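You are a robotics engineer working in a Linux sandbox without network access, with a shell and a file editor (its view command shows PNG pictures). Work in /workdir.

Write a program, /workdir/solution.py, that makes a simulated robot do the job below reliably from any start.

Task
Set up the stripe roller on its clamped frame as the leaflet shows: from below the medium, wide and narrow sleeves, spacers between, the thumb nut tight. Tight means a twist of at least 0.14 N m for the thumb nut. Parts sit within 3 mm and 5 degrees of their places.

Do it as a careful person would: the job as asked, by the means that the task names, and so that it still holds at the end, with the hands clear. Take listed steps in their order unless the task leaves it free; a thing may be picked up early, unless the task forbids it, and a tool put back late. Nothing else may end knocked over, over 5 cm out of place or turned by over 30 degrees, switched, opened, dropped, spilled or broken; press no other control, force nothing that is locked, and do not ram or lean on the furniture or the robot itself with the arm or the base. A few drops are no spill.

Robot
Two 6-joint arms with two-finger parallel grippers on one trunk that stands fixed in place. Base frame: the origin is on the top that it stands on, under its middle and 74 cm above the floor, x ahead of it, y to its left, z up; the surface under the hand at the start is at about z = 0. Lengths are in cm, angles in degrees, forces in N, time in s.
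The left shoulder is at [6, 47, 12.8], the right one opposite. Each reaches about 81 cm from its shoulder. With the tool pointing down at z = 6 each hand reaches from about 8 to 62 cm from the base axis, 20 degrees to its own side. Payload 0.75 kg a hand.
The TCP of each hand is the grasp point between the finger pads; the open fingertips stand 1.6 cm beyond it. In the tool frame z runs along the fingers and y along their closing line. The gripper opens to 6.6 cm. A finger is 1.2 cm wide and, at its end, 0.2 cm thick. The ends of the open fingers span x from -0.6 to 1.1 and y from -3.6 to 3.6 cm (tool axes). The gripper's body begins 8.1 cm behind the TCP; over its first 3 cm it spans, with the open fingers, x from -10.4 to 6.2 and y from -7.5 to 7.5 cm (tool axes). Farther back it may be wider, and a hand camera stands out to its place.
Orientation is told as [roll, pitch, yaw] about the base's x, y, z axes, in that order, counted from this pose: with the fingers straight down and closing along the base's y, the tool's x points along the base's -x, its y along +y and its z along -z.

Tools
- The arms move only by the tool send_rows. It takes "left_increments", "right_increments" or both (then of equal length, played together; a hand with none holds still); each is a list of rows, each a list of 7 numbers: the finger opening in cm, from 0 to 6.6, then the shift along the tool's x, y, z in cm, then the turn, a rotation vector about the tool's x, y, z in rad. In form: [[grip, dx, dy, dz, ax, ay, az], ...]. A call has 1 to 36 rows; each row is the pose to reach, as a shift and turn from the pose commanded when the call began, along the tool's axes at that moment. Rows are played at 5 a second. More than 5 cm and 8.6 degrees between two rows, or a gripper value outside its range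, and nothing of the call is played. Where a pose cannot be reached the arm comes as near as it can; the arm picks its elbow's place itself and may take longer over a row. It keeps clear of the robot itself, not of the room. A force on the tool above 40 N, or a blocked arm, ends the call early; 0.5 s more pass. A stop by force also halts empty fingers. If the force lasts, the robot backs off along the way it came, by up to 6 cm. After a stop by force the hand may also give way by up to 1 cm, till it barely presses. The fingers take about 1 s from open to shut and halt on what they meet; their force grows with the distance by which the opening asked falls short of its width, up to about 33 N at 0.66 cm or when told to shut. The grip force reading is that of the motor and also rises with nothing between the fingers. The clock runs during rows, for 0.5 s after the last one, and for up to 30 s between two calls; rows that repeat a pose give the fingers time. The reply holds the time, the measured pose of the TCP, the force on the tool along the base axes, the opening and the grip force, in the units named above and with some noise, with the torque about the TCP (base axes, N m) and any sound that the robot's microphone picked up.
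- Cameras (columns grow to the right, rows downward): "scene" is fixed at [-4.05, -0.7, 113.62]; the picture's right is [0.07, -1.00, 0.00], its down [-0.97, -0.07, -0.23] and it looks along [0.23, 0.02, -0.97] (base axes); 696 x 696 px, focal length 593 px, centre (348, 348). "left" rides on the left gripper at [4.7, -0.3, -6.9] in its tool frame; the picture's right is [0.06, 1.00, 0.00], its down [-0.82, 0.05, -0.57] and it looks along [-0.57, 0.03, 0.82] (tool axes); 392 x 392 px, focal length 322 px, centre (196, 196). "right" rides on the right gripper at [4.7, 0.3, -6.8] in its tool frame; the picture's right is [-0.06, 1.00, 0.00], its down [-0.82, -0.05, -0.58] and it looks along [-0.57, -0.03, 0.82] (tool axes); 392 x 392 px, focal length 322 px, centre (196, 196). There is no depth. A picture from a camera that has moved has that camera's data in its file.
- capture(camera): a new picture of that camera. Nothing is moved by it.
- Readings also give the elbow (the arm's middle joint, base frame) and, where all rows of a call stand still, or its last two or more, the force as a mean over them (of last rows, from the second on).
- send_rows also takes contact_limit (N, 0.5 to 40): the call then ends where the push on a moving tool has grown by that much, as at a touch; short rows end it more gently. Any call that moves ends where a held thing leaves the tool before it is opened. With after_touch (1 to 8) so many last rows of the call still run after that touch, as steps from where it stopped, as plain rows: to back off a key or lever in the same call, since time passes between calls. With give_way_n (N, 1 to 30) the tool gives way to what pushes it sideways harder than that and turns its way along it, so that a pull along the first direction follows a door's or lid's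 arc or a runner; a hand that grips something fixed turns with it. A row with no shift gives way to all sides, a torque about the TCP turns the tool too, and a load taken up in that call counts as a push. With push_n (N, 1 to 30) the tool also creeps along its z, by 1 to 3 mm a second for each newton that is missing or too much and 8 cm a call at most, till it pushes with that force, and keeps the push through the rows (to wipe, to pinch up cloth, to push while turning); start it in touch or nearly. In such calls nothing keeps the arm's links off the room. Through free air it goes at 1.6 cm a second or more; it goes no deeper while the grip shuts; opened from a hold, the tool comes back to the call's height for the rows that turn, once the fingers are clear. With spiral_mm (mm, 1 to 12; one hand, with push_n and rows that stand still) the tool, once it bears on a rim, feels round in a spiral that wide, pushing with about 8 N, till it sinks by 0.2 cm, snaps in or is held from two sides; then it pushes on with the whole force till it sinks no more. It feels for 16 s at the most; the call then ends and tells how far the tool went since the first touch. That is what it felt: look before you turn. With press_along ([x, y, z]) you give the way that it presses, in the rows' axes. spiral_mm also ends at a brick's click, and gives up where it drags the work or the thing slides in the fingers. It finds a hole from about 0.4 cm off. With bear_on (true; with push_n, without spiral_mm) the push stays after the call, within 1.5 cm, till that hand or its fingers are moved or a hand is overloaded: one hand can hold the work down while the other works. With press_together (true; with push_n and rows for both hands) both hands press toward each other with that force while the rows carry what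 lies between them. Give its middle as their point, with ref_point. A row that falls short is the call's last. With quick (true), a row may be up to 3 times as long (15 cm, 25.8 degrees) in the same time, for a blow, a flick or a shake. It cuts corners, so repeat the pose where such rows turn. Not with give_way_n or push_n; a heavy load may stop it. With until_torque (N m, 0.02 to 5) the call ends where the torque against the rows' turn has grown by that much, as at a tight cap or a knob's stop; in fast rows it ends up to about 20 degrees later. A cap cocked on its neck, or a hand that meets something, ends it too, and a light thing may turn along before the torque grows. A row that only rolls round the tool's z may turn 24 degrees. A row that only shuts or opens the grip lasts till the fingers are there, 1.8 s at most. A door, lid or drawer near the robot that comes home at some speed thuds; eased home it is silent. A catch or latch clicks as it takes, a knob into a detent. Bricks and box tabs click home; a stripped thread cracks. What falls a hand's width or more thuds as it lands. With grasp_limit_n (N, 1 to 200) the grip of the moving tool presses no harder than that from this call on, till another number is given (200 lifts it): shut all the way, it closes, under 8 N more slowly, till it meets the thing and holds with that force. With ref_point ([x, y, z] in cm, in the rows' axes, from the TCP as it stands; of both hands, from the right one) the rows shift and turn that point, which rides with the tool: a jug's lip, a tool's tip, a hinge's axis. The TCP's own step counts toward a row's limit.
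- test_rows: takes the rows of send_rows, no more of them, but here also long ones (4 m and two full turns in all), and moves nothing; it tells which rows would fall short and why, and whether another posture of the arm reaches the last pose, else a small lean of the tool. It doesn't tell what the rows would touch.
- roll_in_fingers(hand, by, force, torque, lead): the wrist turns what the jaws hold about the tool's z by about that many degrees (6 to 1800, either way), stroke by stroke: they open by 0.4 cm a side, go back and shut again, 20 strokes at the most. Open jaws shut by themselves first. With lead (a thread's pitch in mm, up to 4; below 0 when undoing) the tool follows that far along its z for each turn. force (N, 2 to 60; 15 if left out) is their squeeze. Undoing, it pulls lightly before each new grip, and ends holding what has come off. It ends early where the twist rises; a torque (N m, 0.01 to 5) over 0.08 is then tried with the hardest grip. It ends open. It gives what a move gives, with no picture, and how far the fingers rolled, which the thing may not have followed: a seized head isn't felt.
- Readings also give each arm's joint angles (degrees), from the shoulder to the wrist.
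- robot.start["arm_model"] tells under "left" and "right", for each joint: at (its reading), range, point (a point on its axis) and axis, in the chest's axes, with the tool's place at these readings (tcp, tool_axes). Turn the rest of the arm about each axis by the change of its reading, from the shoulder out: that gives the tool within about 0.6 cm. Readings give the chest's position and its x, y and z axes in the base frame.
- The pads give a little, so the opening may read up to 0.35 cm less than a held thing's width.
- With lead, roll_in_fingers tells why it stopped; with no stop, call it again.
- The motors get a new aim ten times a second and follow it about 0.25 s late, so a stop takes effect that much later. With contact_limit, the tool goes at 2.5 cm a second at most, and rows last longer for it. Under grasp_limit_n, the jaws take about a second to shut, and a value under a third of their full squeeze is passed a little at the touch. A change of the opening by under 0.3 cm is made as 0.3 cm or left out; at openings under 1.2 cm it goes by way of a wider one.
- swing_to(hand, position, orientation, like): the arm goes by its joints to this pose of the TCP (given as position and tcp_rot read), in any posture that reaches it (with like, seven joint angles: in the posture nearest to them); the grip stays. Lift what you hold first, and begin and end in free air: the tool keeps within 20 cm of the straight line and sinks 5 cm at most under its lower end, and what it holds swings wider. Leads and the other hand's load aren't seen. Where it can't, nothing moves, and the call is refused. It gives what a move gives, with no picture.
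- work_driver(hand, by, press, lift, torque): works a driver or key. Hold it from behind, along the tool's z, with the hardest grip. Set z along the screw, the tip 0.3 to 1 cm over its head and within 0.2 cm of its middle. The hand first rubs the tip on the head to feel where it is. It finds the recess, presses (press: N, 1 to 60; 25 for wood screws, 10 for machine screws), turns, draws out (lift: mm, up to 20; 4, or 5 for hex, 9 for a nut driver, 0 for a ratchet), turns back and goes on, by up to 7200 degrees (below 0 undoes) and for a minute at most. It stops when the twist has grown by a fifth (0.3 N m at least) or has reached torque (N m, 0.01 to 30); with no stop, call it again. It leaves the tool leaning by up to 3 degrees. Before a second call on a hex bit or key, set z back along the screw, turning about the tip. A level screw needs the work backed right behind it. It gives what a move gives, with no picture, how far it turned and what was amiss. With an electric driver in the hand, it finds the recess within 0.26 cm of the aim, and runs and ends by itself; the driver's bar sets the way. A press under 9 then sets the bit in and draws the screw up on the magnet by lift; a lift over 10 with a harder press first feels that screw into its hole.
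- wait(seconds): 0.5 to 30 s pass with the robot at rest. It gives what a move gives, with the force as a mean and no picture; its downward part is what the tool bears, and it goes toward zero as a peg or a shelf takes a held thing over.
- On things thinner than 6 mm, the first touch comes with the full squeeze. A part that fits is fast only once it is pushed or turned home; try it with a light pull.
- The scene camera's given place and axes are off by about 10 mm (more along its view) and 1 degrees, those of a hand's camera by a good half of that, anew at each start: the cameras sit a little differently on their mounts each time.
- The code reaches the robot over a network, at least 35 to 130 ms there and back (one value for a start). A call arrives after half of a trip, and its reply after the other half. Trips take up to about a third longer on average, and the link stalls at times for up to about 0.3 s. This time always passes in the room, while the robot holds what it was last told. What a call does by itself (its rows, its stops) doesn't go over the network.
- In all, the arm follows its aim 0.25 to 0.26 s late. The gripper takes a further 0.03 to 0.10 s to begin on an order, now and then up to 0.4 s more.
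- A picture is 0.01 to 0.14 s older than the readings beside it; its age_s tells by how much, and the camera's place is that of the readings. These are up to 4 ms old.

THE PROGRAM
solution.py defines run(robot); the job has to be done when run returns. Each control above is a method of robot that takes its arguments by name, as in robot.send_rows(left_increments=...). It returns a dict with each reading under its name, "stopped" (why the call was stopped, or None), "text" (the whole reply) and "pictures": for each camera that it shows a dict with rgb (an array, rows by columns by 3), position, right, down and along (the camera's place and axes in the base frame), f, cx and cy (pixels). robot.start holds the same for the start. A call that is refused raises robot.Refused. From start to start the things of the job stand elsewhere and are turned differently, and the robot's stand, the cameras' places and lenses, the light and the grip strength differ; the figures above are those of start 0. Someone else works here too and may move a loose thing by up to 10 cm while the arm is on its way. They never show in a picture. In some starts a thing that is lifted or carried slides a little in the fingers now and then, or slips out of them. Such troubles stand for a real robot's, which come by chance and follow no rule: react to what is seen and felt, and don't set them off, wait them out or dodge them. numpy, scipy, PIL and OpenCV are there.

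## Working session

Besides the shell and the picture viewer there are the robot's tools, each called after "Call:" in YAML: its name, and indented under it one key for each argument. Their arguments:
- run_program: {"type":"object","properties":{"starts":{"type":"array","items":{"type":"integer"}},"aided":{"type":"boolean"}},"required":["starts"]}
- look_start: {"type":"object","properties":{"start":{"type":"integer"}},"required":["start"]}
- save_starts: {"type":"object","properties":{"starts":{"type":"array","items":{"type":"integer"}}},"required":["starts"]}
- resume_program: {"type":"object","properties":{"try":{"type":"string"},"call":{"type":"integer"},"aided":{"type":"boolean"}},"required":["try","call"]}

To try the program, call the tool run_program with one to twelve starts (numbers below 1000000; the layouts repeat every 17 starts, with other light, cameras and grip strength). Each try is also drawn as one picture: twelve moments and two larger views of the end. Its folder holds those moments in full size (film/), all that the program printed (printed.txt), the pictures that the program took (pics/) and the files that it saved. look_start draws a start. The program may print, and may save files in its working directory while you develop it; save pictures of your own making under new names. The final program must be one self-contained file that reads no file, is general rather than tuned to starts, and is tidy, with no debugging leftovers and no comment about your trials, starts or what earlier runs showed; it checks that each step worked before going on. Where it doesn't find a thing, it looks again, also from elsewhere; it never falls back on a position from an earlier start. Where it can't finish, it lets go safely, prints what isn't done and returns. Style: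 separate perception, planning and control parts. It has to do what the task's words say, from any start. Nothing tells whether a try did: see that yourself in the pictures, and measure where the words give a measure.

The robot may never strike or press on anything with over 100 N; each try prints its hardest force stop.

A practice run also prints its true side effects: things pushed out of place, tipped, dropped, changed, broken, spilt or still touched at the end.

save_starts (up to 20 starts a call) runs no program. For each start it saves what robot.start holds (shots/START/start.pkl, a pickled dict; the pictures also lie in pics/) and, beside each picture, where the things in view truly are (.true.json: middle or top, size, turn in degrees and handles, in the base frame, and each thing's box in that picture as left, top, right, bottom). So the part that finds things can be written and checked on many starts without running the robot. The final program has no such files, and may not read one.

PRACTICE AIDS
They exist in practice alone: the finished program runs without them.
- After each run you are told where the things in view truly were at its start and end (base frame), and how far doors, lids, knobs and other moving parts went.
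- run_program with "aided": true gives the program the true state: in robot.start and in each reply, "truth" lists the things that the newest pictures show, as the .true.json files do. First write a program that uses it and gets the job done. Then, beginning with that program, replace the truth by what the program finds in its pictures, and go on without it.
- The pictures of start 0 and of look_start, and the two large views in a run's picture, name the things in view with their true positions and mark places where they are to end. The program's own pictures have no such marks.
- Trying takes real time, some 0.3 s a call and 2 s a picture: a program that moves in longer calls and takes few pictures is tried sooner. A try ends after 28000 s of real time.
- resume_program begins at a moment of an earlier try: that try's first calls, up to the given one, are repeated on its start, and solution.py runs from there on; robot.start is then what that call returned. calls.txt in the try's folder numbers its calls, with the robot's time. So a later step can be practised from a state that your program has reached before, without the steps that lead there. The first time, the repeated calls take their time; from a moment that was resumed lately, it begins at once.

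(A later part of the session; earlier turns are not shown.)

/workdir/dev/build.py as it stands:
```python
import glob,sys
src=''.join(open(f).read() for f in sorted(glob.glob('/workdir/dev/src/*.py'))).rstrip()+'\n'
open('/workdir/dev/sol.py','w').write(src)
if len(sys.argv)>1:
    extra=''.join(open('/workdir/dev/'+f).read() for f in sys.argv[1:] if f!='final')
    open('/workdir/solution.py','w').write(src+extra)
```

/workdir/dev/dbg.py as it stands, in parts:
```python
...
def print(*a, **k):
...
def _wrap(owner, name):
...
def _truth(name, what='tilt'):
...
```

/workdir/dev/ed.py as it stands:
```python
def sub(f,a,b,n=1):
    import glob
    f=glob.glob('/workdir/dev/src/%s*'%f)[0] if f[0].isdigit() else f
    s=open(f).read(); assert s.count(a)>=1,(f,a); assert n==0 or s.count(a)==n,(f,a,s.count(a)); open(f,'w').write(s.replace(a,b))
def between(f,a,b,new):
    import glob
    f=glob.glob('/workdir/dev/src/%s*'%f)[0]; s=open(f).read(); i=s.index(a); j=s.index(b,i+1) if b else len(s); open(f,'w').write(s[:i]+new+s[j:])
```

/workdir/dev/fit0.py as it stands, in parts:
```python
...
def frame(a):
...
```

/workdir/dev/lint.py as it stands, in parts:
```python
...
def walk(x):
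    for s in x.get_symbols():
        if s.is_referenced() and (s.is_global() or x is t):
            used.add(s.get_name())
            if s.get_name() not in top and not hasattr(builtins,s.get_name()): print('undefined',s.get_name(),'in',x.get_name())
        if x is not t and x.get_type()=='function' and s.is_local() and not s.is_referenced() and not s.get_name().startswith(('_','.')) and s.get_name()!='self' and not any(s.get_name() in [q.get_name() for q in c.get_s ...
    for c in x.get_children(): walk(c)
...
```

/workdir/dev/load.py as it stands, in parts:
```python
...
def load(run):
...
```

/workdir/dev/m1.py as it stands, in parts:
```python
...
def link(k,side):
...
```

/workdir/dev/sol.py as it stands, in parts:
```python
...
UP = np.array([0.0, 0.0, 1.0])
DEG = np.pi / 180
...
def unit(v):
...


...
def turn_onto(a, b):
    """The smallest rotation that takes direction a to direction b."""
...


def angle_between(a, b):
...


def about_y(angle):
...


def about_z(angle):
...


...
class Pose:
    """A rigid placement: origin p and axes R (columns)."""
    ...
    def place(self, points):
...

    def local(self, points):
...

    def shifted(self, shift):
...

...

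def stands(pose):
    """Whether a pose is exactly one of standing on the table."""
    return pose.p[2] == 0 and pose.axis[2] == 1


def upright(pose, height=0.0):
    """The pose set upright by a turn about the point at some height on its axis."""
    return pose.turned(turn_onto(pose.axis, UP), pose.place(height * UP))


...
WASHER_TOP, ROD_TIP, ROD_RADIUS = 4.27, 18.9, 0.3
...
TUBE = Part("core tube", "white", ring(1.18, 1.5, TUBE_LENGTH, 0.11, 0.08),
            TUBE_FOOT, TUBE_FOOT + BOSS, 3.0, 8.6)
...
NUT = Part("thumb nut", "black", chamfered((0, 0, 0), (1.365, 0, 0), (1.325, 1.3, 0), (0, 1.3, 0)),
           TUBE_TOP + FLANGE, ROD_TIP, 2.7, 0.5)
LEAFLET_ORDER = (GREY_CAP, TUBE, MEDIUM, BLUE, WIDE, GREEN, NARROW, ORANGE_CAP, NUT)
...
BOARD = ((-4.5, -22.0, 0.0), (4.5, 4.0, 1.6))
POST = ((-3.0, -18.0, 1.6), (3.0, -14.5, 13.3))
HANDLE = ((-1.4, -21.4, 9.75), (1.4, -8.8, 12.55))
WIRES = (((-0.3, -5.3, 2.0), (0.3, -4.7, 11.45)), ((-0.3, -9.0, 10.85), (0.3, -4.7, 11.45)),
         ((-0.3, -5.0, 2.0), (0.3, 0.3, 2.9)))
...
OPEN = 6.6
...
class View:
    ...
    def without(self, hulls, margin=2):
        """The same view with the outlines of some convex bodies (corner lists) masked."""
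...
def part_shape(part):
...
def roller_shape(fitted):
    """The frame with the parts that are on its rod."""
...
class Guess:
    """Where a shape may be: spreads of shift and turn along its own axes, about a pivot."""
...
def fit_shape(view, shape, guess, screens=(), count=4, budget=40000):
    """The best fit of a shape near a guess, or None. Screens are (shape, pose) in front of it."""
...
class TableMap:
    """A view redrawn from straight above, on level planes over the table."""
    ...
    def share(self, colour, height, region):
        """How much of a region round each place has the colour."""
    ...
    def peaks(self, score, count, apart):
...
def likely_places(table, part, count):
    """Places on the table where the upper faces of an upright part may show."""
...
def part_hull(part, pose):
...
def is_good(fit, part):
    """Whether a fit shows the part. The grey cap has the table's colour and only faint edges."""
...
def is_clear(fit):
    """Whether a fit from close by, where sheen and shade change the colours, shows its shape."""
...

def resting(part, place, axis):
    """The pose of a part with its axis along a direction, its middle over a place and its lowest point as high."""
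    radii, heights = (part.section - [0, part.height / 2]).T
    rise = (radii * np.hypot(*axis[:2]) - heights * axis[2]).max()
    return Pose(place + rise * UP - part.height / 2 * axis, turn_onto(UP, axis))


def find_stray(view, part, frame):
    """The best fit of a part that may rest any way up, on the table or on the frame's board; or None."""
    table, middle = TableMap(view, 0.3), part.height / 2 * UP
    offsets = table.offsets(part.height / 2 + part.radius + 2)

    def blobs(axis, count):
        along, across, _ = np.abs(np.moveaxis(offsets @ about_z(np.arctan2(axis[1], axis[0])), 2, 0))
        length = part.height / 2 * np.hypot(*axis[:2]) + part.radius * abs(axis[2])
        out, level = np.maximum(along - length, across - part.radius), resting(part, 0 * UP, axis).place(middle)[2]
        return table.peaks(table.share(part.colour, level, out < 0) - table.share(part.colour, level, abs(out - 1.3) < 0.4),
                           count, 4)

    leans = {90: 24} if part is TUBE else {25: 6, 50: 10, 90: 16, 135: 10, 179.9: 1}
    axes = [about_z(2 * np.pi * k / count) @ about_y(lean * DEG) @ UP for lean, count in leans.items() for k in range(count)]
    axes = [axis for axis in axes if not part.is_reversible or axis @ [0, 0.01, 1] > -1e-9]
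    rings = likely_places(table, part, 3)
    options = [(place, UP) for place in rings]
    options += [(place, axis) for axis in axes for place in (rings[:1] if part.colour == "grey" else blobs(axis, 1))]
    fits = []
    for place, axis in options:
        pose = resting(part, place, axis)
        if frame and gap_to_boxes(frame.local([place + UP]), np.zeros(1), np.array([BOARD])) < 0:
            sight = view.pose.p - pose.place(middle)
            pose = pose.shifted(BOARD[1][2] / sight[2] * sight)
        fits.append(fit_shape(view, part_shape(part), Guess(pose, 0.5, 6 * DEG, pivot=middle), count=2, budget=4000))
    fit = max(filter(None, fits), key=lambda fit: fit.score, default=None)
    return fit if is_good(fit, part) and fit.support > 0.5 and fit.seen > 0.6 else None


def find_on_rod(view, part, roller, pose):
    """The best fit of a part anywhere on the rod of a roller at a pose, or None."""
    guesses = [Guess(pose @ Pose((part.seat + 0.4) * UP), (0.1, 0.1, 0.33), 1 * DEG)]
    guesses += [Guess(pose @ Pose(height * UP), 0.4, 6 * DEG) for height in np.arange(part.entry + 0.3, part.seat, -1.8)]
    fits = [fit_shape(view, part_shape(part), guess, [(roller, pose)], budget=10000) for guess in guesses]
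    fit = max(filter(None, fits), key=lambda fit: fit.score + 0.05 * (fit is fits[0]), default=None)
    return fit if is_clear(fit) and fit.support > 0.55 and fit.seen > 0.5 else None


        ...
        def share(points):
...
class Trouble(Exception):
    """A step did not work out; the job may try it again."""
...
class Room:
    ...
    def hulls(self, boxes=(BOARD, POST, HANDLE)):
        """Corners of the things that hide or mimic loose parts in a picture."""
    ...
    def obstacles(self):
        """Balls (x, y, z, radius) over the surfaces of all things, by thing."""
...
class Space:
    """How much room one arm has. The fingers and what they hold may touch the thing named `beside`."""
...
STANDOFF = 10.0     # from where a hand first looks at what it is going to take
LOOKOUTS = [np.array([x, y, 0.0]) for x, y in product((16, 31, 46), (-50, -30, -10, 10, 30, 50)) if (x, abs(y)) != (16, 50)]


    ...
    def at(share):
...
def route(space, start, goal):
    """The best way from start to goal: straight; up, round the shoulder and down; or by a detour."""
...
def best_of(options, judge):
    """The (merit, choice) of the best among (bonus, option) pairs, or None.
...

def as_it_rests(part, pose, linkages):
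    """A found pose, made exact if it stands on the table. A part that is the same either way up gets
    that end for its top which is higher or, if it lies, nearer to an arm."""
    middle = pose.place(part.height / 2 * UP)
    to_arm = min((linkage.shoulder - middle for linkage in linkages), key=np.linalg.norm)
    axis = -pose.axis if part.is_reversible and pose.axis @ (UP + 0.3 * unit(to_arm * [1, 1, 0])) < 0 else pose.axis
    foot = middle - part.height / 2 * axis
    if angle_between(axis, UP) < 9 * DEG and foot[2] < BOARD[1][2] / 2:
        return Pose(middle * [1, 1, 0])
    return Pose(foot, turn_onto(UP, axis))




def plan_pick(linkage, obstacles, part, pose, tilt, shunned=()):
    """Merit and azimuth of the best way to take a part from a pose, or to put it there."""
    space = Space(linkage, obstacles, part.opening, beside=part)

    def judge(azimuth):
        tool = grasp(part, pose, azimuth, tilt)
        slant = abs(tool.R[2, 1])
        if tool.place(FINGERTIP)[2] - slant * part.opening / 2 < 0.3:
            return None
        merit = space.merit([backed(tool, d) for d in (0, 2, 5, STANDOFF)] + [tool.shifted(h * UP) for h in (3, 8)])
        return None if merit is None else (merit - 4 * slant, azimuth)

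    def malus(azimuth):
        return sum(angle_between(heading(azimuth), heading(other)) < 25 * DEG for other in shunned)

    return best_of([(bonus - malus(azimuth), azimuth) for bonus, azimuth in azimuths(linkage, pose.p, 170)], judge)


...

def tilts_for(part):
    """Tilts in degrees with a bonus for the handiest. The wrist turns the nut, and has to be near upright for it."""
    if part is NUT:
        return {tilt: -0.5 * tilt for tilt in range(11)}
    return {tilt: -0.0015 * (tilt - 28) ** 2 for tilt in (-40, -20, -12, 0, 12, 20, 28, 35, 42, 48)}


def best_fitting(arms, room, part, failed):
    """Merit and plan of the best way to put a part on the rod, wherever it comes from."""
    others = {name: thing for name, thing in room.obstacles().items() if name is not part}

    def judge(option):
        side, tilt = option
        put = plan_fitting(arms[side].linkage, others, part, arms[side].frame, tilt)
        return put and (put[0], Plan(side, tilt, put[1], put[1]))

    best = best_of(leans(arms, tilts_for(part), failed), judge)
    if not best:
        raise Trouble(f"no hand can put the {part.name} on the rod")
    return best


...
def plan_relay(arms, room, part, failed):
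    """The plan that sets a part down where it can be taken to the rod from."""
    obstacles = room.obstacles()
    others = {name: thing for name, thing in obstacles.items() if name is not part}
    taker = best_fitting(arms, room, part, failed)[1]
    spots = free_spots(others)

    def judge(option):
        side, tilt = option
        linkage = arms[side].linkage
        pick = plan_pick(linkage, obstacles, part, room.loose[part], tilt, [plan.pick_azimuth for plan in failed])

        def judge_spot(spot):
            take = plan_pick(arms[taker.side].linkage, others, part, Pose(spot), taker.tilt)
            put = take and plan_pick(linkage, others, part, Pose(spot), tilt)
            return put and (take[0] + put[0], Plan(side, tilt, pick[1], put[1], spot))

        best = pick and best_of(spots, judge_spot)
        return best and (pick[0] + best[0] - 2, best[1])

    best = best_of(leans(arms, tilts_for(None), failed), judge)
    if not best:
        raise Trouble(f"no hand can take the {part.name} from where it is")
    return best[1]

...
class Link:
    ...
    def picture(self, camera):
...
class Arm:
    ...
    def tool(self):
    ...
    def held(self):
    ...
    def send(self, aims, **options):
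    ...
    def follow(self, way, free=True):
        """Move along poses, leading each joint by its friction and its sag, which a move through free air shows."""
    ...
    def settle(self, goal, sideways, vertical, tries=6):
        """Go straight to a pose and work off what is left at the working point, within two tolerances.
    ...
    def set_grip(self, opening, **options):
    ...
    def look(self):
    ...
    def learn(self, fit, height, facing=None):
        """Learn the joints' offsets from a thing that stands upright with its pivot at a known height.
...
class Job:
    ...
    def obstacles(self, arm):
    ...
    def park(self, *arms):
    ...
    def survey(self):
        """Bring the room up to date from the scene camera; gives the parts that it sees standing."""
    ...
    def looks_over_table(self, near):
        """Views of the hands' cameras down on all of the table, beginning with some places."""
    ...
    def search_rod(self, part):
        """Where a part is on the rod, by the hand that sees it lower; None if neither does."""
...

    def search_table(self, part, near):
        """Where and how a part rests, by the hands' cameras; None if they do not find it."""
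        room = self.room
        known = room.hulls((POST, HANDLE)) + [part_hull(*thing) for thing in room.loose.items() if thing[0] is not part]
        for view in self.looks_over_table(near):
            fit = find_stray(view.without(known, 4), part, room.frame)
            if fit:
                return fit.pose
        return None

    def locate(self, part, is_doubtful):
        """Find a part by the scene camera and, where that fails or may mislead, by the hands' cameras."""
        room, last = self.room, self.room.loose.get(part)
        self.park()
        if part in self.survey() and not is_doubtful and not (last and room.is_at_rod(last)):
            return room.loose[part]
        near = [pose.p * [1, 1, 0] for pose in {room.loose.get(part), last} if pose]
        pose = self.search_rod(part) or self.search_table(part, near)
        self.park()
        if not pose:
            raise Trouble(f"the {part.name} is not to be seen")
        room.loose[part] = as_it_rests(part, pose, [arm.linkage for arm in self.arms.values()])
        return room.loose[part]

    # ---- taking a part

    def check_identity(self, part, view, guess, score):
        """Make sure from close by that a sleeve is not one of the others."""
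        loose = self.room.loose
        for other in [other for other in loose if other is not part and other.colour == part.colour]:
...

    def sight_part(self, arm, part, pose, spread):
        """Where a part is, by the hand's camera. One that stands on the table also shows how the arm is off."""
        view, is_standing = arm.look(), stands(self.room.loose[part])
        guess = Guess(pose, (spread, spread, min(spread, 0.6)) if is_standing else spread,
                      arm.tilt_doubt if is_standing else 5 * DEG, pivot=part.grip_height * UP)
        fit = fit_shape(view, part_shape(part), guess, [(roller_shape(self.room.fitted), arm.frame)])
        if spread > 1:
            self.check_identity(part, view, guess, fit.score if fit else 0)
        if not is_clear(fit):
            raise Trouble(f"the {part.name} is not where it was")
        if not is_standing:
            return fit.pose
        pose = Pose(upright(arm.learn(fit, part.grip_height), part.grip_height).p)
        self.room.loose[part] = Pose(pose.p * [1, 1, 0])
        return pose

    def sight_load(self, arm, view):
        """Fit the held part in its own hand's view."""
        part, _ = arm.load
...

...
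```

View /workdir/dev/s.png

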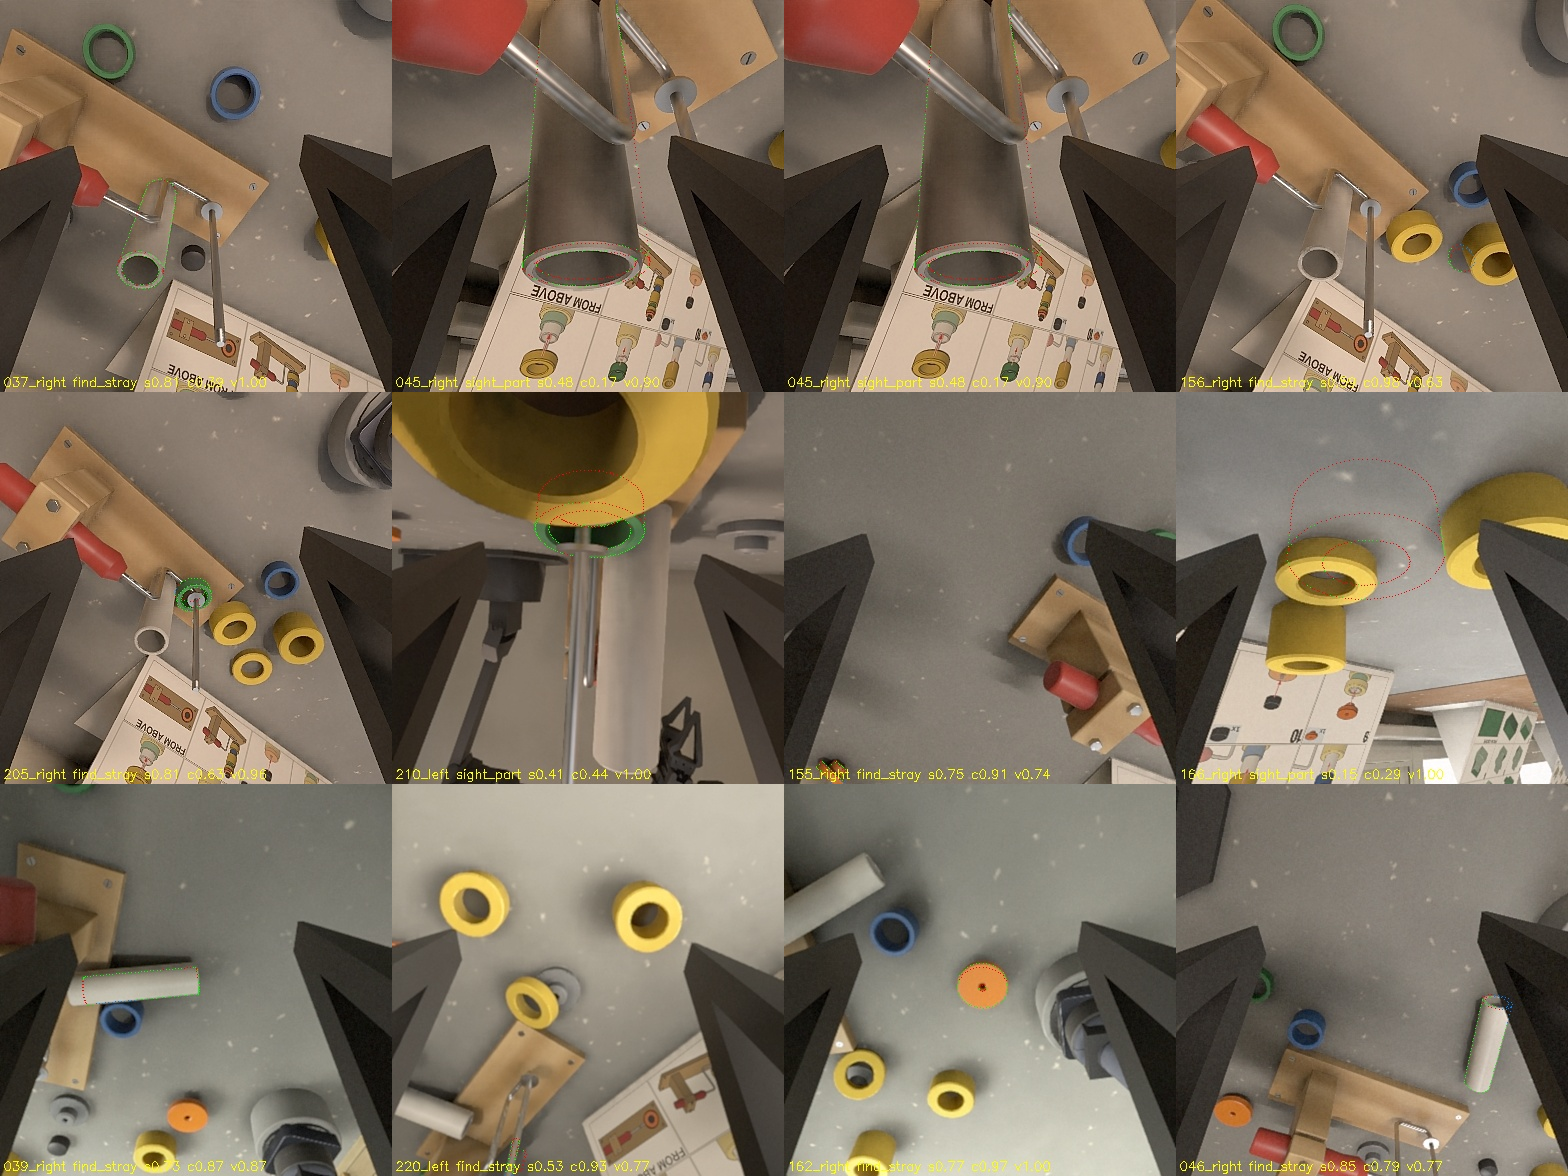

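```bash
cd /workdir/dev; cat > e.py <<'EOF'
from ed import *
between('10','def stands(pose):','def upright(','''def is_upright(pose):
    return pose.axis[2] == 1


def stands(pose):
    """Whether a pose is exactly one of standing on the table."""
    return is_upright(pose) and pose.p[2] == 0


''')
between('40','def resting(part','def find_on_rod(','''def resting(part, place, axis):
    """The pose of a part with its axis along a direction, its middle over a place and its lowest point as high."""
    radii, heights = (part.section - [0, part.height / 2]).T
    rise = (radii * np.hypot(*axis[:2]) - heights * axis[2]).max()
    return Pose(place + rise * UP - part.height / 2 * axis, turn_onto(UP, axis))


def brought_to_rest(part, pose, eye, frame):
    """A part's pose moved along the line of sight till the part lies on the table, or on the frame's board."""
    middle = pose.place(part.height / 2 * UP)
    sight, rise = middle - eye, resting(part, 0 * UP, pose.axis).place(part.height / 2 * UP)[2]
    on_table, on_board = (sight * (level + rise - middle[2]) / sight[2] for level in (0, BOARD[1][2]))
    downhill = unit(pose.axis * [1, 1, 0]) * (part.radius * abs(pose.axis[2]) - part.height / 2) * np.sign(pose.axis[2])
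    lowest = middle + on_board + (downhill if 0.1 < abs(pose.axis[2]) < 0.98 else 0)
    low, high = np.array(BOARD)[:, :2]
    is_on_board = ((low < frame.local(lowest)[:2]) & (frame.local(lowest)[:2] < high)).all()
    return pose.shifted(on_board if is_on_board else on_table)


def find_stray(view, part, frame):
    """The best fit of a part that may rest any way up, or None."""
    table, middle = TableMap(view, 0.3), part.height / 2 * UP
    offsets = table.offsets(part.height / 2 + part.radius + 2)

    def blob(axis):
        along, across, _ = np.abs(np.moveaxis(offsets @ about_z(np.arctan2(axis[1], axis[0])), 2, 0))
        length = part.height / 2 * np.hypot(*axis[:2]) + part.radius * abs(axis[2])
        outside = np.maximum(along - length, across - part.radius)
        level = resting(part, 0 * UP, axis).place(middle)[2]
        inner, outer = (table.share(part.colour, level, region) for region in (outside < 0, abs(outside - 1.3) < 0.4))
        return table.peaks(inner - outer, 1, 0)[0]

    def fit_at(place, axis, tilt):
        pose = brought_to_rest(part, resting(part, place, axis), view.pose.p, frame)
        return fit_shape(view, part_shape(part), Guess(pose, 0.5, tilt, pivot=middle), count=2, budget=4000)

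    leans = {90: 24} if part is TUBE else {25: 6, 50: 10, 90: 16, 135: 10, 179.9: 1}
    axes = [about_z(2 * np.pi * k / n) @ about_y(lean * DEG) @ UP for lean, n in leans.items() for k in range(n)]
    rings = likely_places(table, part, 3)
    standing = [fit_at(place, UP, 2.5 * DEG) for place in rings]
    fallen = [fit_at(rings[0] if part.colour == "grey" else blob(axis), axis, 6 * DEG)
              for axis in axes if not part.is_reversible or axis @ [0, 0.01, 1] > -1e-9]
    rated = [(fit.score + bonus, fit) for fits, bonus in ((standing, 0.04), (fallen, 0)) for fit in fits
             if is_good(fit, part) and fit.seen > 0.6]
    fit = max(rated, key=lambda pair: pair[0], default=(0, None))[1]
    return fit and replace(fit, pose=brought_to_rest(part, fit.pose, view.pose.p, frame))


''')
between('50','def as_it_rests(','def plan_pick(','''def squared_up(part, pose, linkages):
    """A found pose, made upright if it is nearly so. A part that is the same either way up gets
    that end for its top which is higher or, if it lies, nearer to an arm."""
    middle = pose.place(part.height / 2 * UP)
    to_arm = min((linkage.shoulder - middle for linkage in linkages), key=np.linalg.norm)
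    axis = -pose.axis if part.is_reversible and pose.axis @ (UP + 0.3 * unit(to_arm * [1, 1, 0])) < 0 else pose.axis
    if angle_between(axis, UP) > 8 * DEG:
        return Pose(middle - part.height / 2 * axis, turn_onto(UP, axis))
    foot = middle - part.height / 2 * UP
    return Pose(foot * [1, 1, foot[2] > BOARD[1][2] / 2])


''')
between('50','def tilts_for(','def best_fitting(','''def tilts_for(part):
    """Tilts in degrees for putting a part on the rod, with a bonus for the handiest.

    The wrist turns the nut, and has to be near upright for it.
    """
    if part is NUT:
        return {tilt: -0.5 * tilt for tilt in range(11)}
    return {tilt: bonus for tilt, bonus in TILTS.items() if -20 <= tilt <= 42}


''')
sub('50','best_of(leans(arms, tilts_for(None), failed), judge)','best_of(leans(arms, TILTS, failed), judge)')
sub('50','''LOOKOUTS = [np.array([x, y, 0.0]) for x, y in product((16, 31, 46), (-50, -30, -10, 10, 30, 50)) if (x, abs(y)) != (16, 50)]
''','''TILTS = {tilt: -0.0015 * (tilt - 28) ** 2 for tilt in (-40, -20, -12, 0, 12, 20, 28, 35, 42, 48, 60, 75, 90)}
LOOKOUTS = [np.array([x, y, 0.0]) for x, most in ((12, 27), (30, 45), (48, 45)) for y in range(-most, most + 1, 18)]
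''')
between('70','    def search_table(','    # ---- taking a part','''    def search_table(self, part, near):
        """Where and how a part rests, by the hands' cameras; None if they do not find it."""
        room, fits = self.room, []
        known = room.hulls((POST, HANDLE, *WIRES)) + [part_hull(p, pose) for p, pose in room.loose.items() if p is not part]
        for view in self.looks_over_table(near):
            fits += filter(None, [find_stray(view.without(known), part, room.frame)])
            if fits and fits[-1].support > 0.7 and fits[-1].seen > 0.85:
                return fits[-1].pose
        return max(fits, key=lambda fit: fit.support * fit.seen).pose if fits else None

    def locate(self, part, is_doubtful):
        """Find a part by the scene camera and, where that fails or may mislead, by the hands' cameras."""
        room, last = self.room, self.room.loose.get(part)
        self.park()
        if part in self.survey() and not is_doubtful and (not last or stands(last)):
            return room.loose[part]
        near = [pose.p * [1, 1, 0] for pose in dict.fromkeys([room.loose.get(part), last]) if pose]
        pose = self.search_rod(part) or self.search_table(part, near)
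        self.park()
        if not pose:
            raise Trouble(f"the {part.name} is not to be seen")
        room.loose[part] = squared_up(part, pose, [arm.linkage for arm in self.arms.values()])
        return room.loose[part]

''')
between('70','    def sight_part(','    def sight_load(','''    def sight_part(self, arm, part, pose, spread):
        """Where a part is, by the hand's camera. One that stands on the table also shows how the arm is off."""
        view, known = arm.look(), self.room.loose[part]
        pivot, tilt = part.grip_height * UP, arm.tilt_doubt + (0 if stands(known) else 3 * DEG)
        guess = Guess(Pose(pose.place(pivot) - known.R @ pivot, known.R),
                      (spread, spread, min(spread, 0.6 if stands(known) else 1.3)), tilt, pivot=pivot)
        fit = fit_shape(view, part_shape(part), guess, [(roller_shape(self.room.fitted), arm.frame)])
        if spread > 1:
            self.check_identity(part, view, guess, fit.score if fit else 0)
        if not is_clear(fit):
            raise Trouble(f"the {part.name} is not where it was")
        if not stands(known):
            return upright(fit.pose, part.grip_height) if is_upright(known) else fit.pose
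        pose = Pose(upright(arm.learn(fit, part.grip_height), part.grip_height).p)
        self.room.loose[part] = Pose(pose.p * [1, 1, 0])
        return pose

''')
sub('lint.py',"""        if x is not t and x.get_type()""","""        if 0 and x is not t and x.get_type()""")
EOF
python3 e.py; cat > ex3.py <<'EOF'

# dev experiment: faults put into the real job
_F = dict(rng=None, todo=None)
@_wrap(Job, 'get_ready')
def _(old, self, *a):
    s = self.link.robot.start; rng = _F['rng'] = np.random.default_rng(int(abs(s['left_position'][0]) * 1000 + abs(s['right_position'][1]) * 77))
    k = rng.permutation(9); kinds = ['drop', 'drop', 'perch', 'seat']
    _F['todo'] = {LEAFLET_ORDER[i]: kind for i, kind in zip(k, kinds)}; _F['nut'] = int(rng.integers(1, 7))
    return old(self, *a)
def _lose(job, arm, what):
    part = arm.load[0]; at = arm.held.p; arm.set_grip(OPEN) if what == 'perch' else None; arm.grip = 1.0; arm.send([arm.aim] * 5) if what == 'drop' else None
    job.link.picture('scene'); print('>' + what.upper(), part.name, 'from', at.round(0), _truth(part.name)); raise Trouble('injected')
@_wrap(Job, 'travel')
def _(old, self, arm, goal, *a, **k):
    if arm.load and _F['todo'].get(arm.load[0]) == 'drop' and np.linalg.norm(goal.p - arm.tool.p) > 12 and goal.p[2] > 15:
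        del _F['todo'][arm.load[0]]
        way = route(Space(arm.linkage, self.obstacles(arm), arm.width, arm.load), arm.tool, goal); n = _F['rng'].integers(3, max(4, len(way) - 2))
        arm.follow(way[:n]); arm.grip = OPEN; arm.follow(way[n:n + 2]); _lose(self, arm, 'drop')
    return old(self, arm, goal, *a, **k)
@_wrap(Job, 'line_up')
def _(old, self, arm, height, tol):
    r = old(self, arm, height, tol); part = arm.load[0]
    if tol < 0.1 and _F['todo'].get(part) == 'perch':
        del _F['todo'][part]
        arm.settle(r.shifted([0.3 * (part.entry < ROD_TIP), 0, -0.2]), 0.1, 0.2); _lose(self, arm, 'perch')
    return r
@_wrap(Job, 'check_seat')
def _(old, self, arm, part):
    if _F['todo'].get(part) == 'seat':
        del _F['todo'][part]; raise Trouble('injected seat doubt ' + part.name)
    return old(self, arm, part)
@_wrap(Job, 'regrip_nut')
def _(old, self, *a):
    _F['nut'] -= 1
    if _F['nut'] == 0: raise Trouble('injected nut trouble')
    return old(self, *a)
EOF
python3 build.py dbg.py ex3.py; python3 lint.py
```

```text
unused top []
unused methods []
unknown attrs {'__dict__'}
long [795, 811, 1287, 1519, 1685, 1742] lines 2142
```

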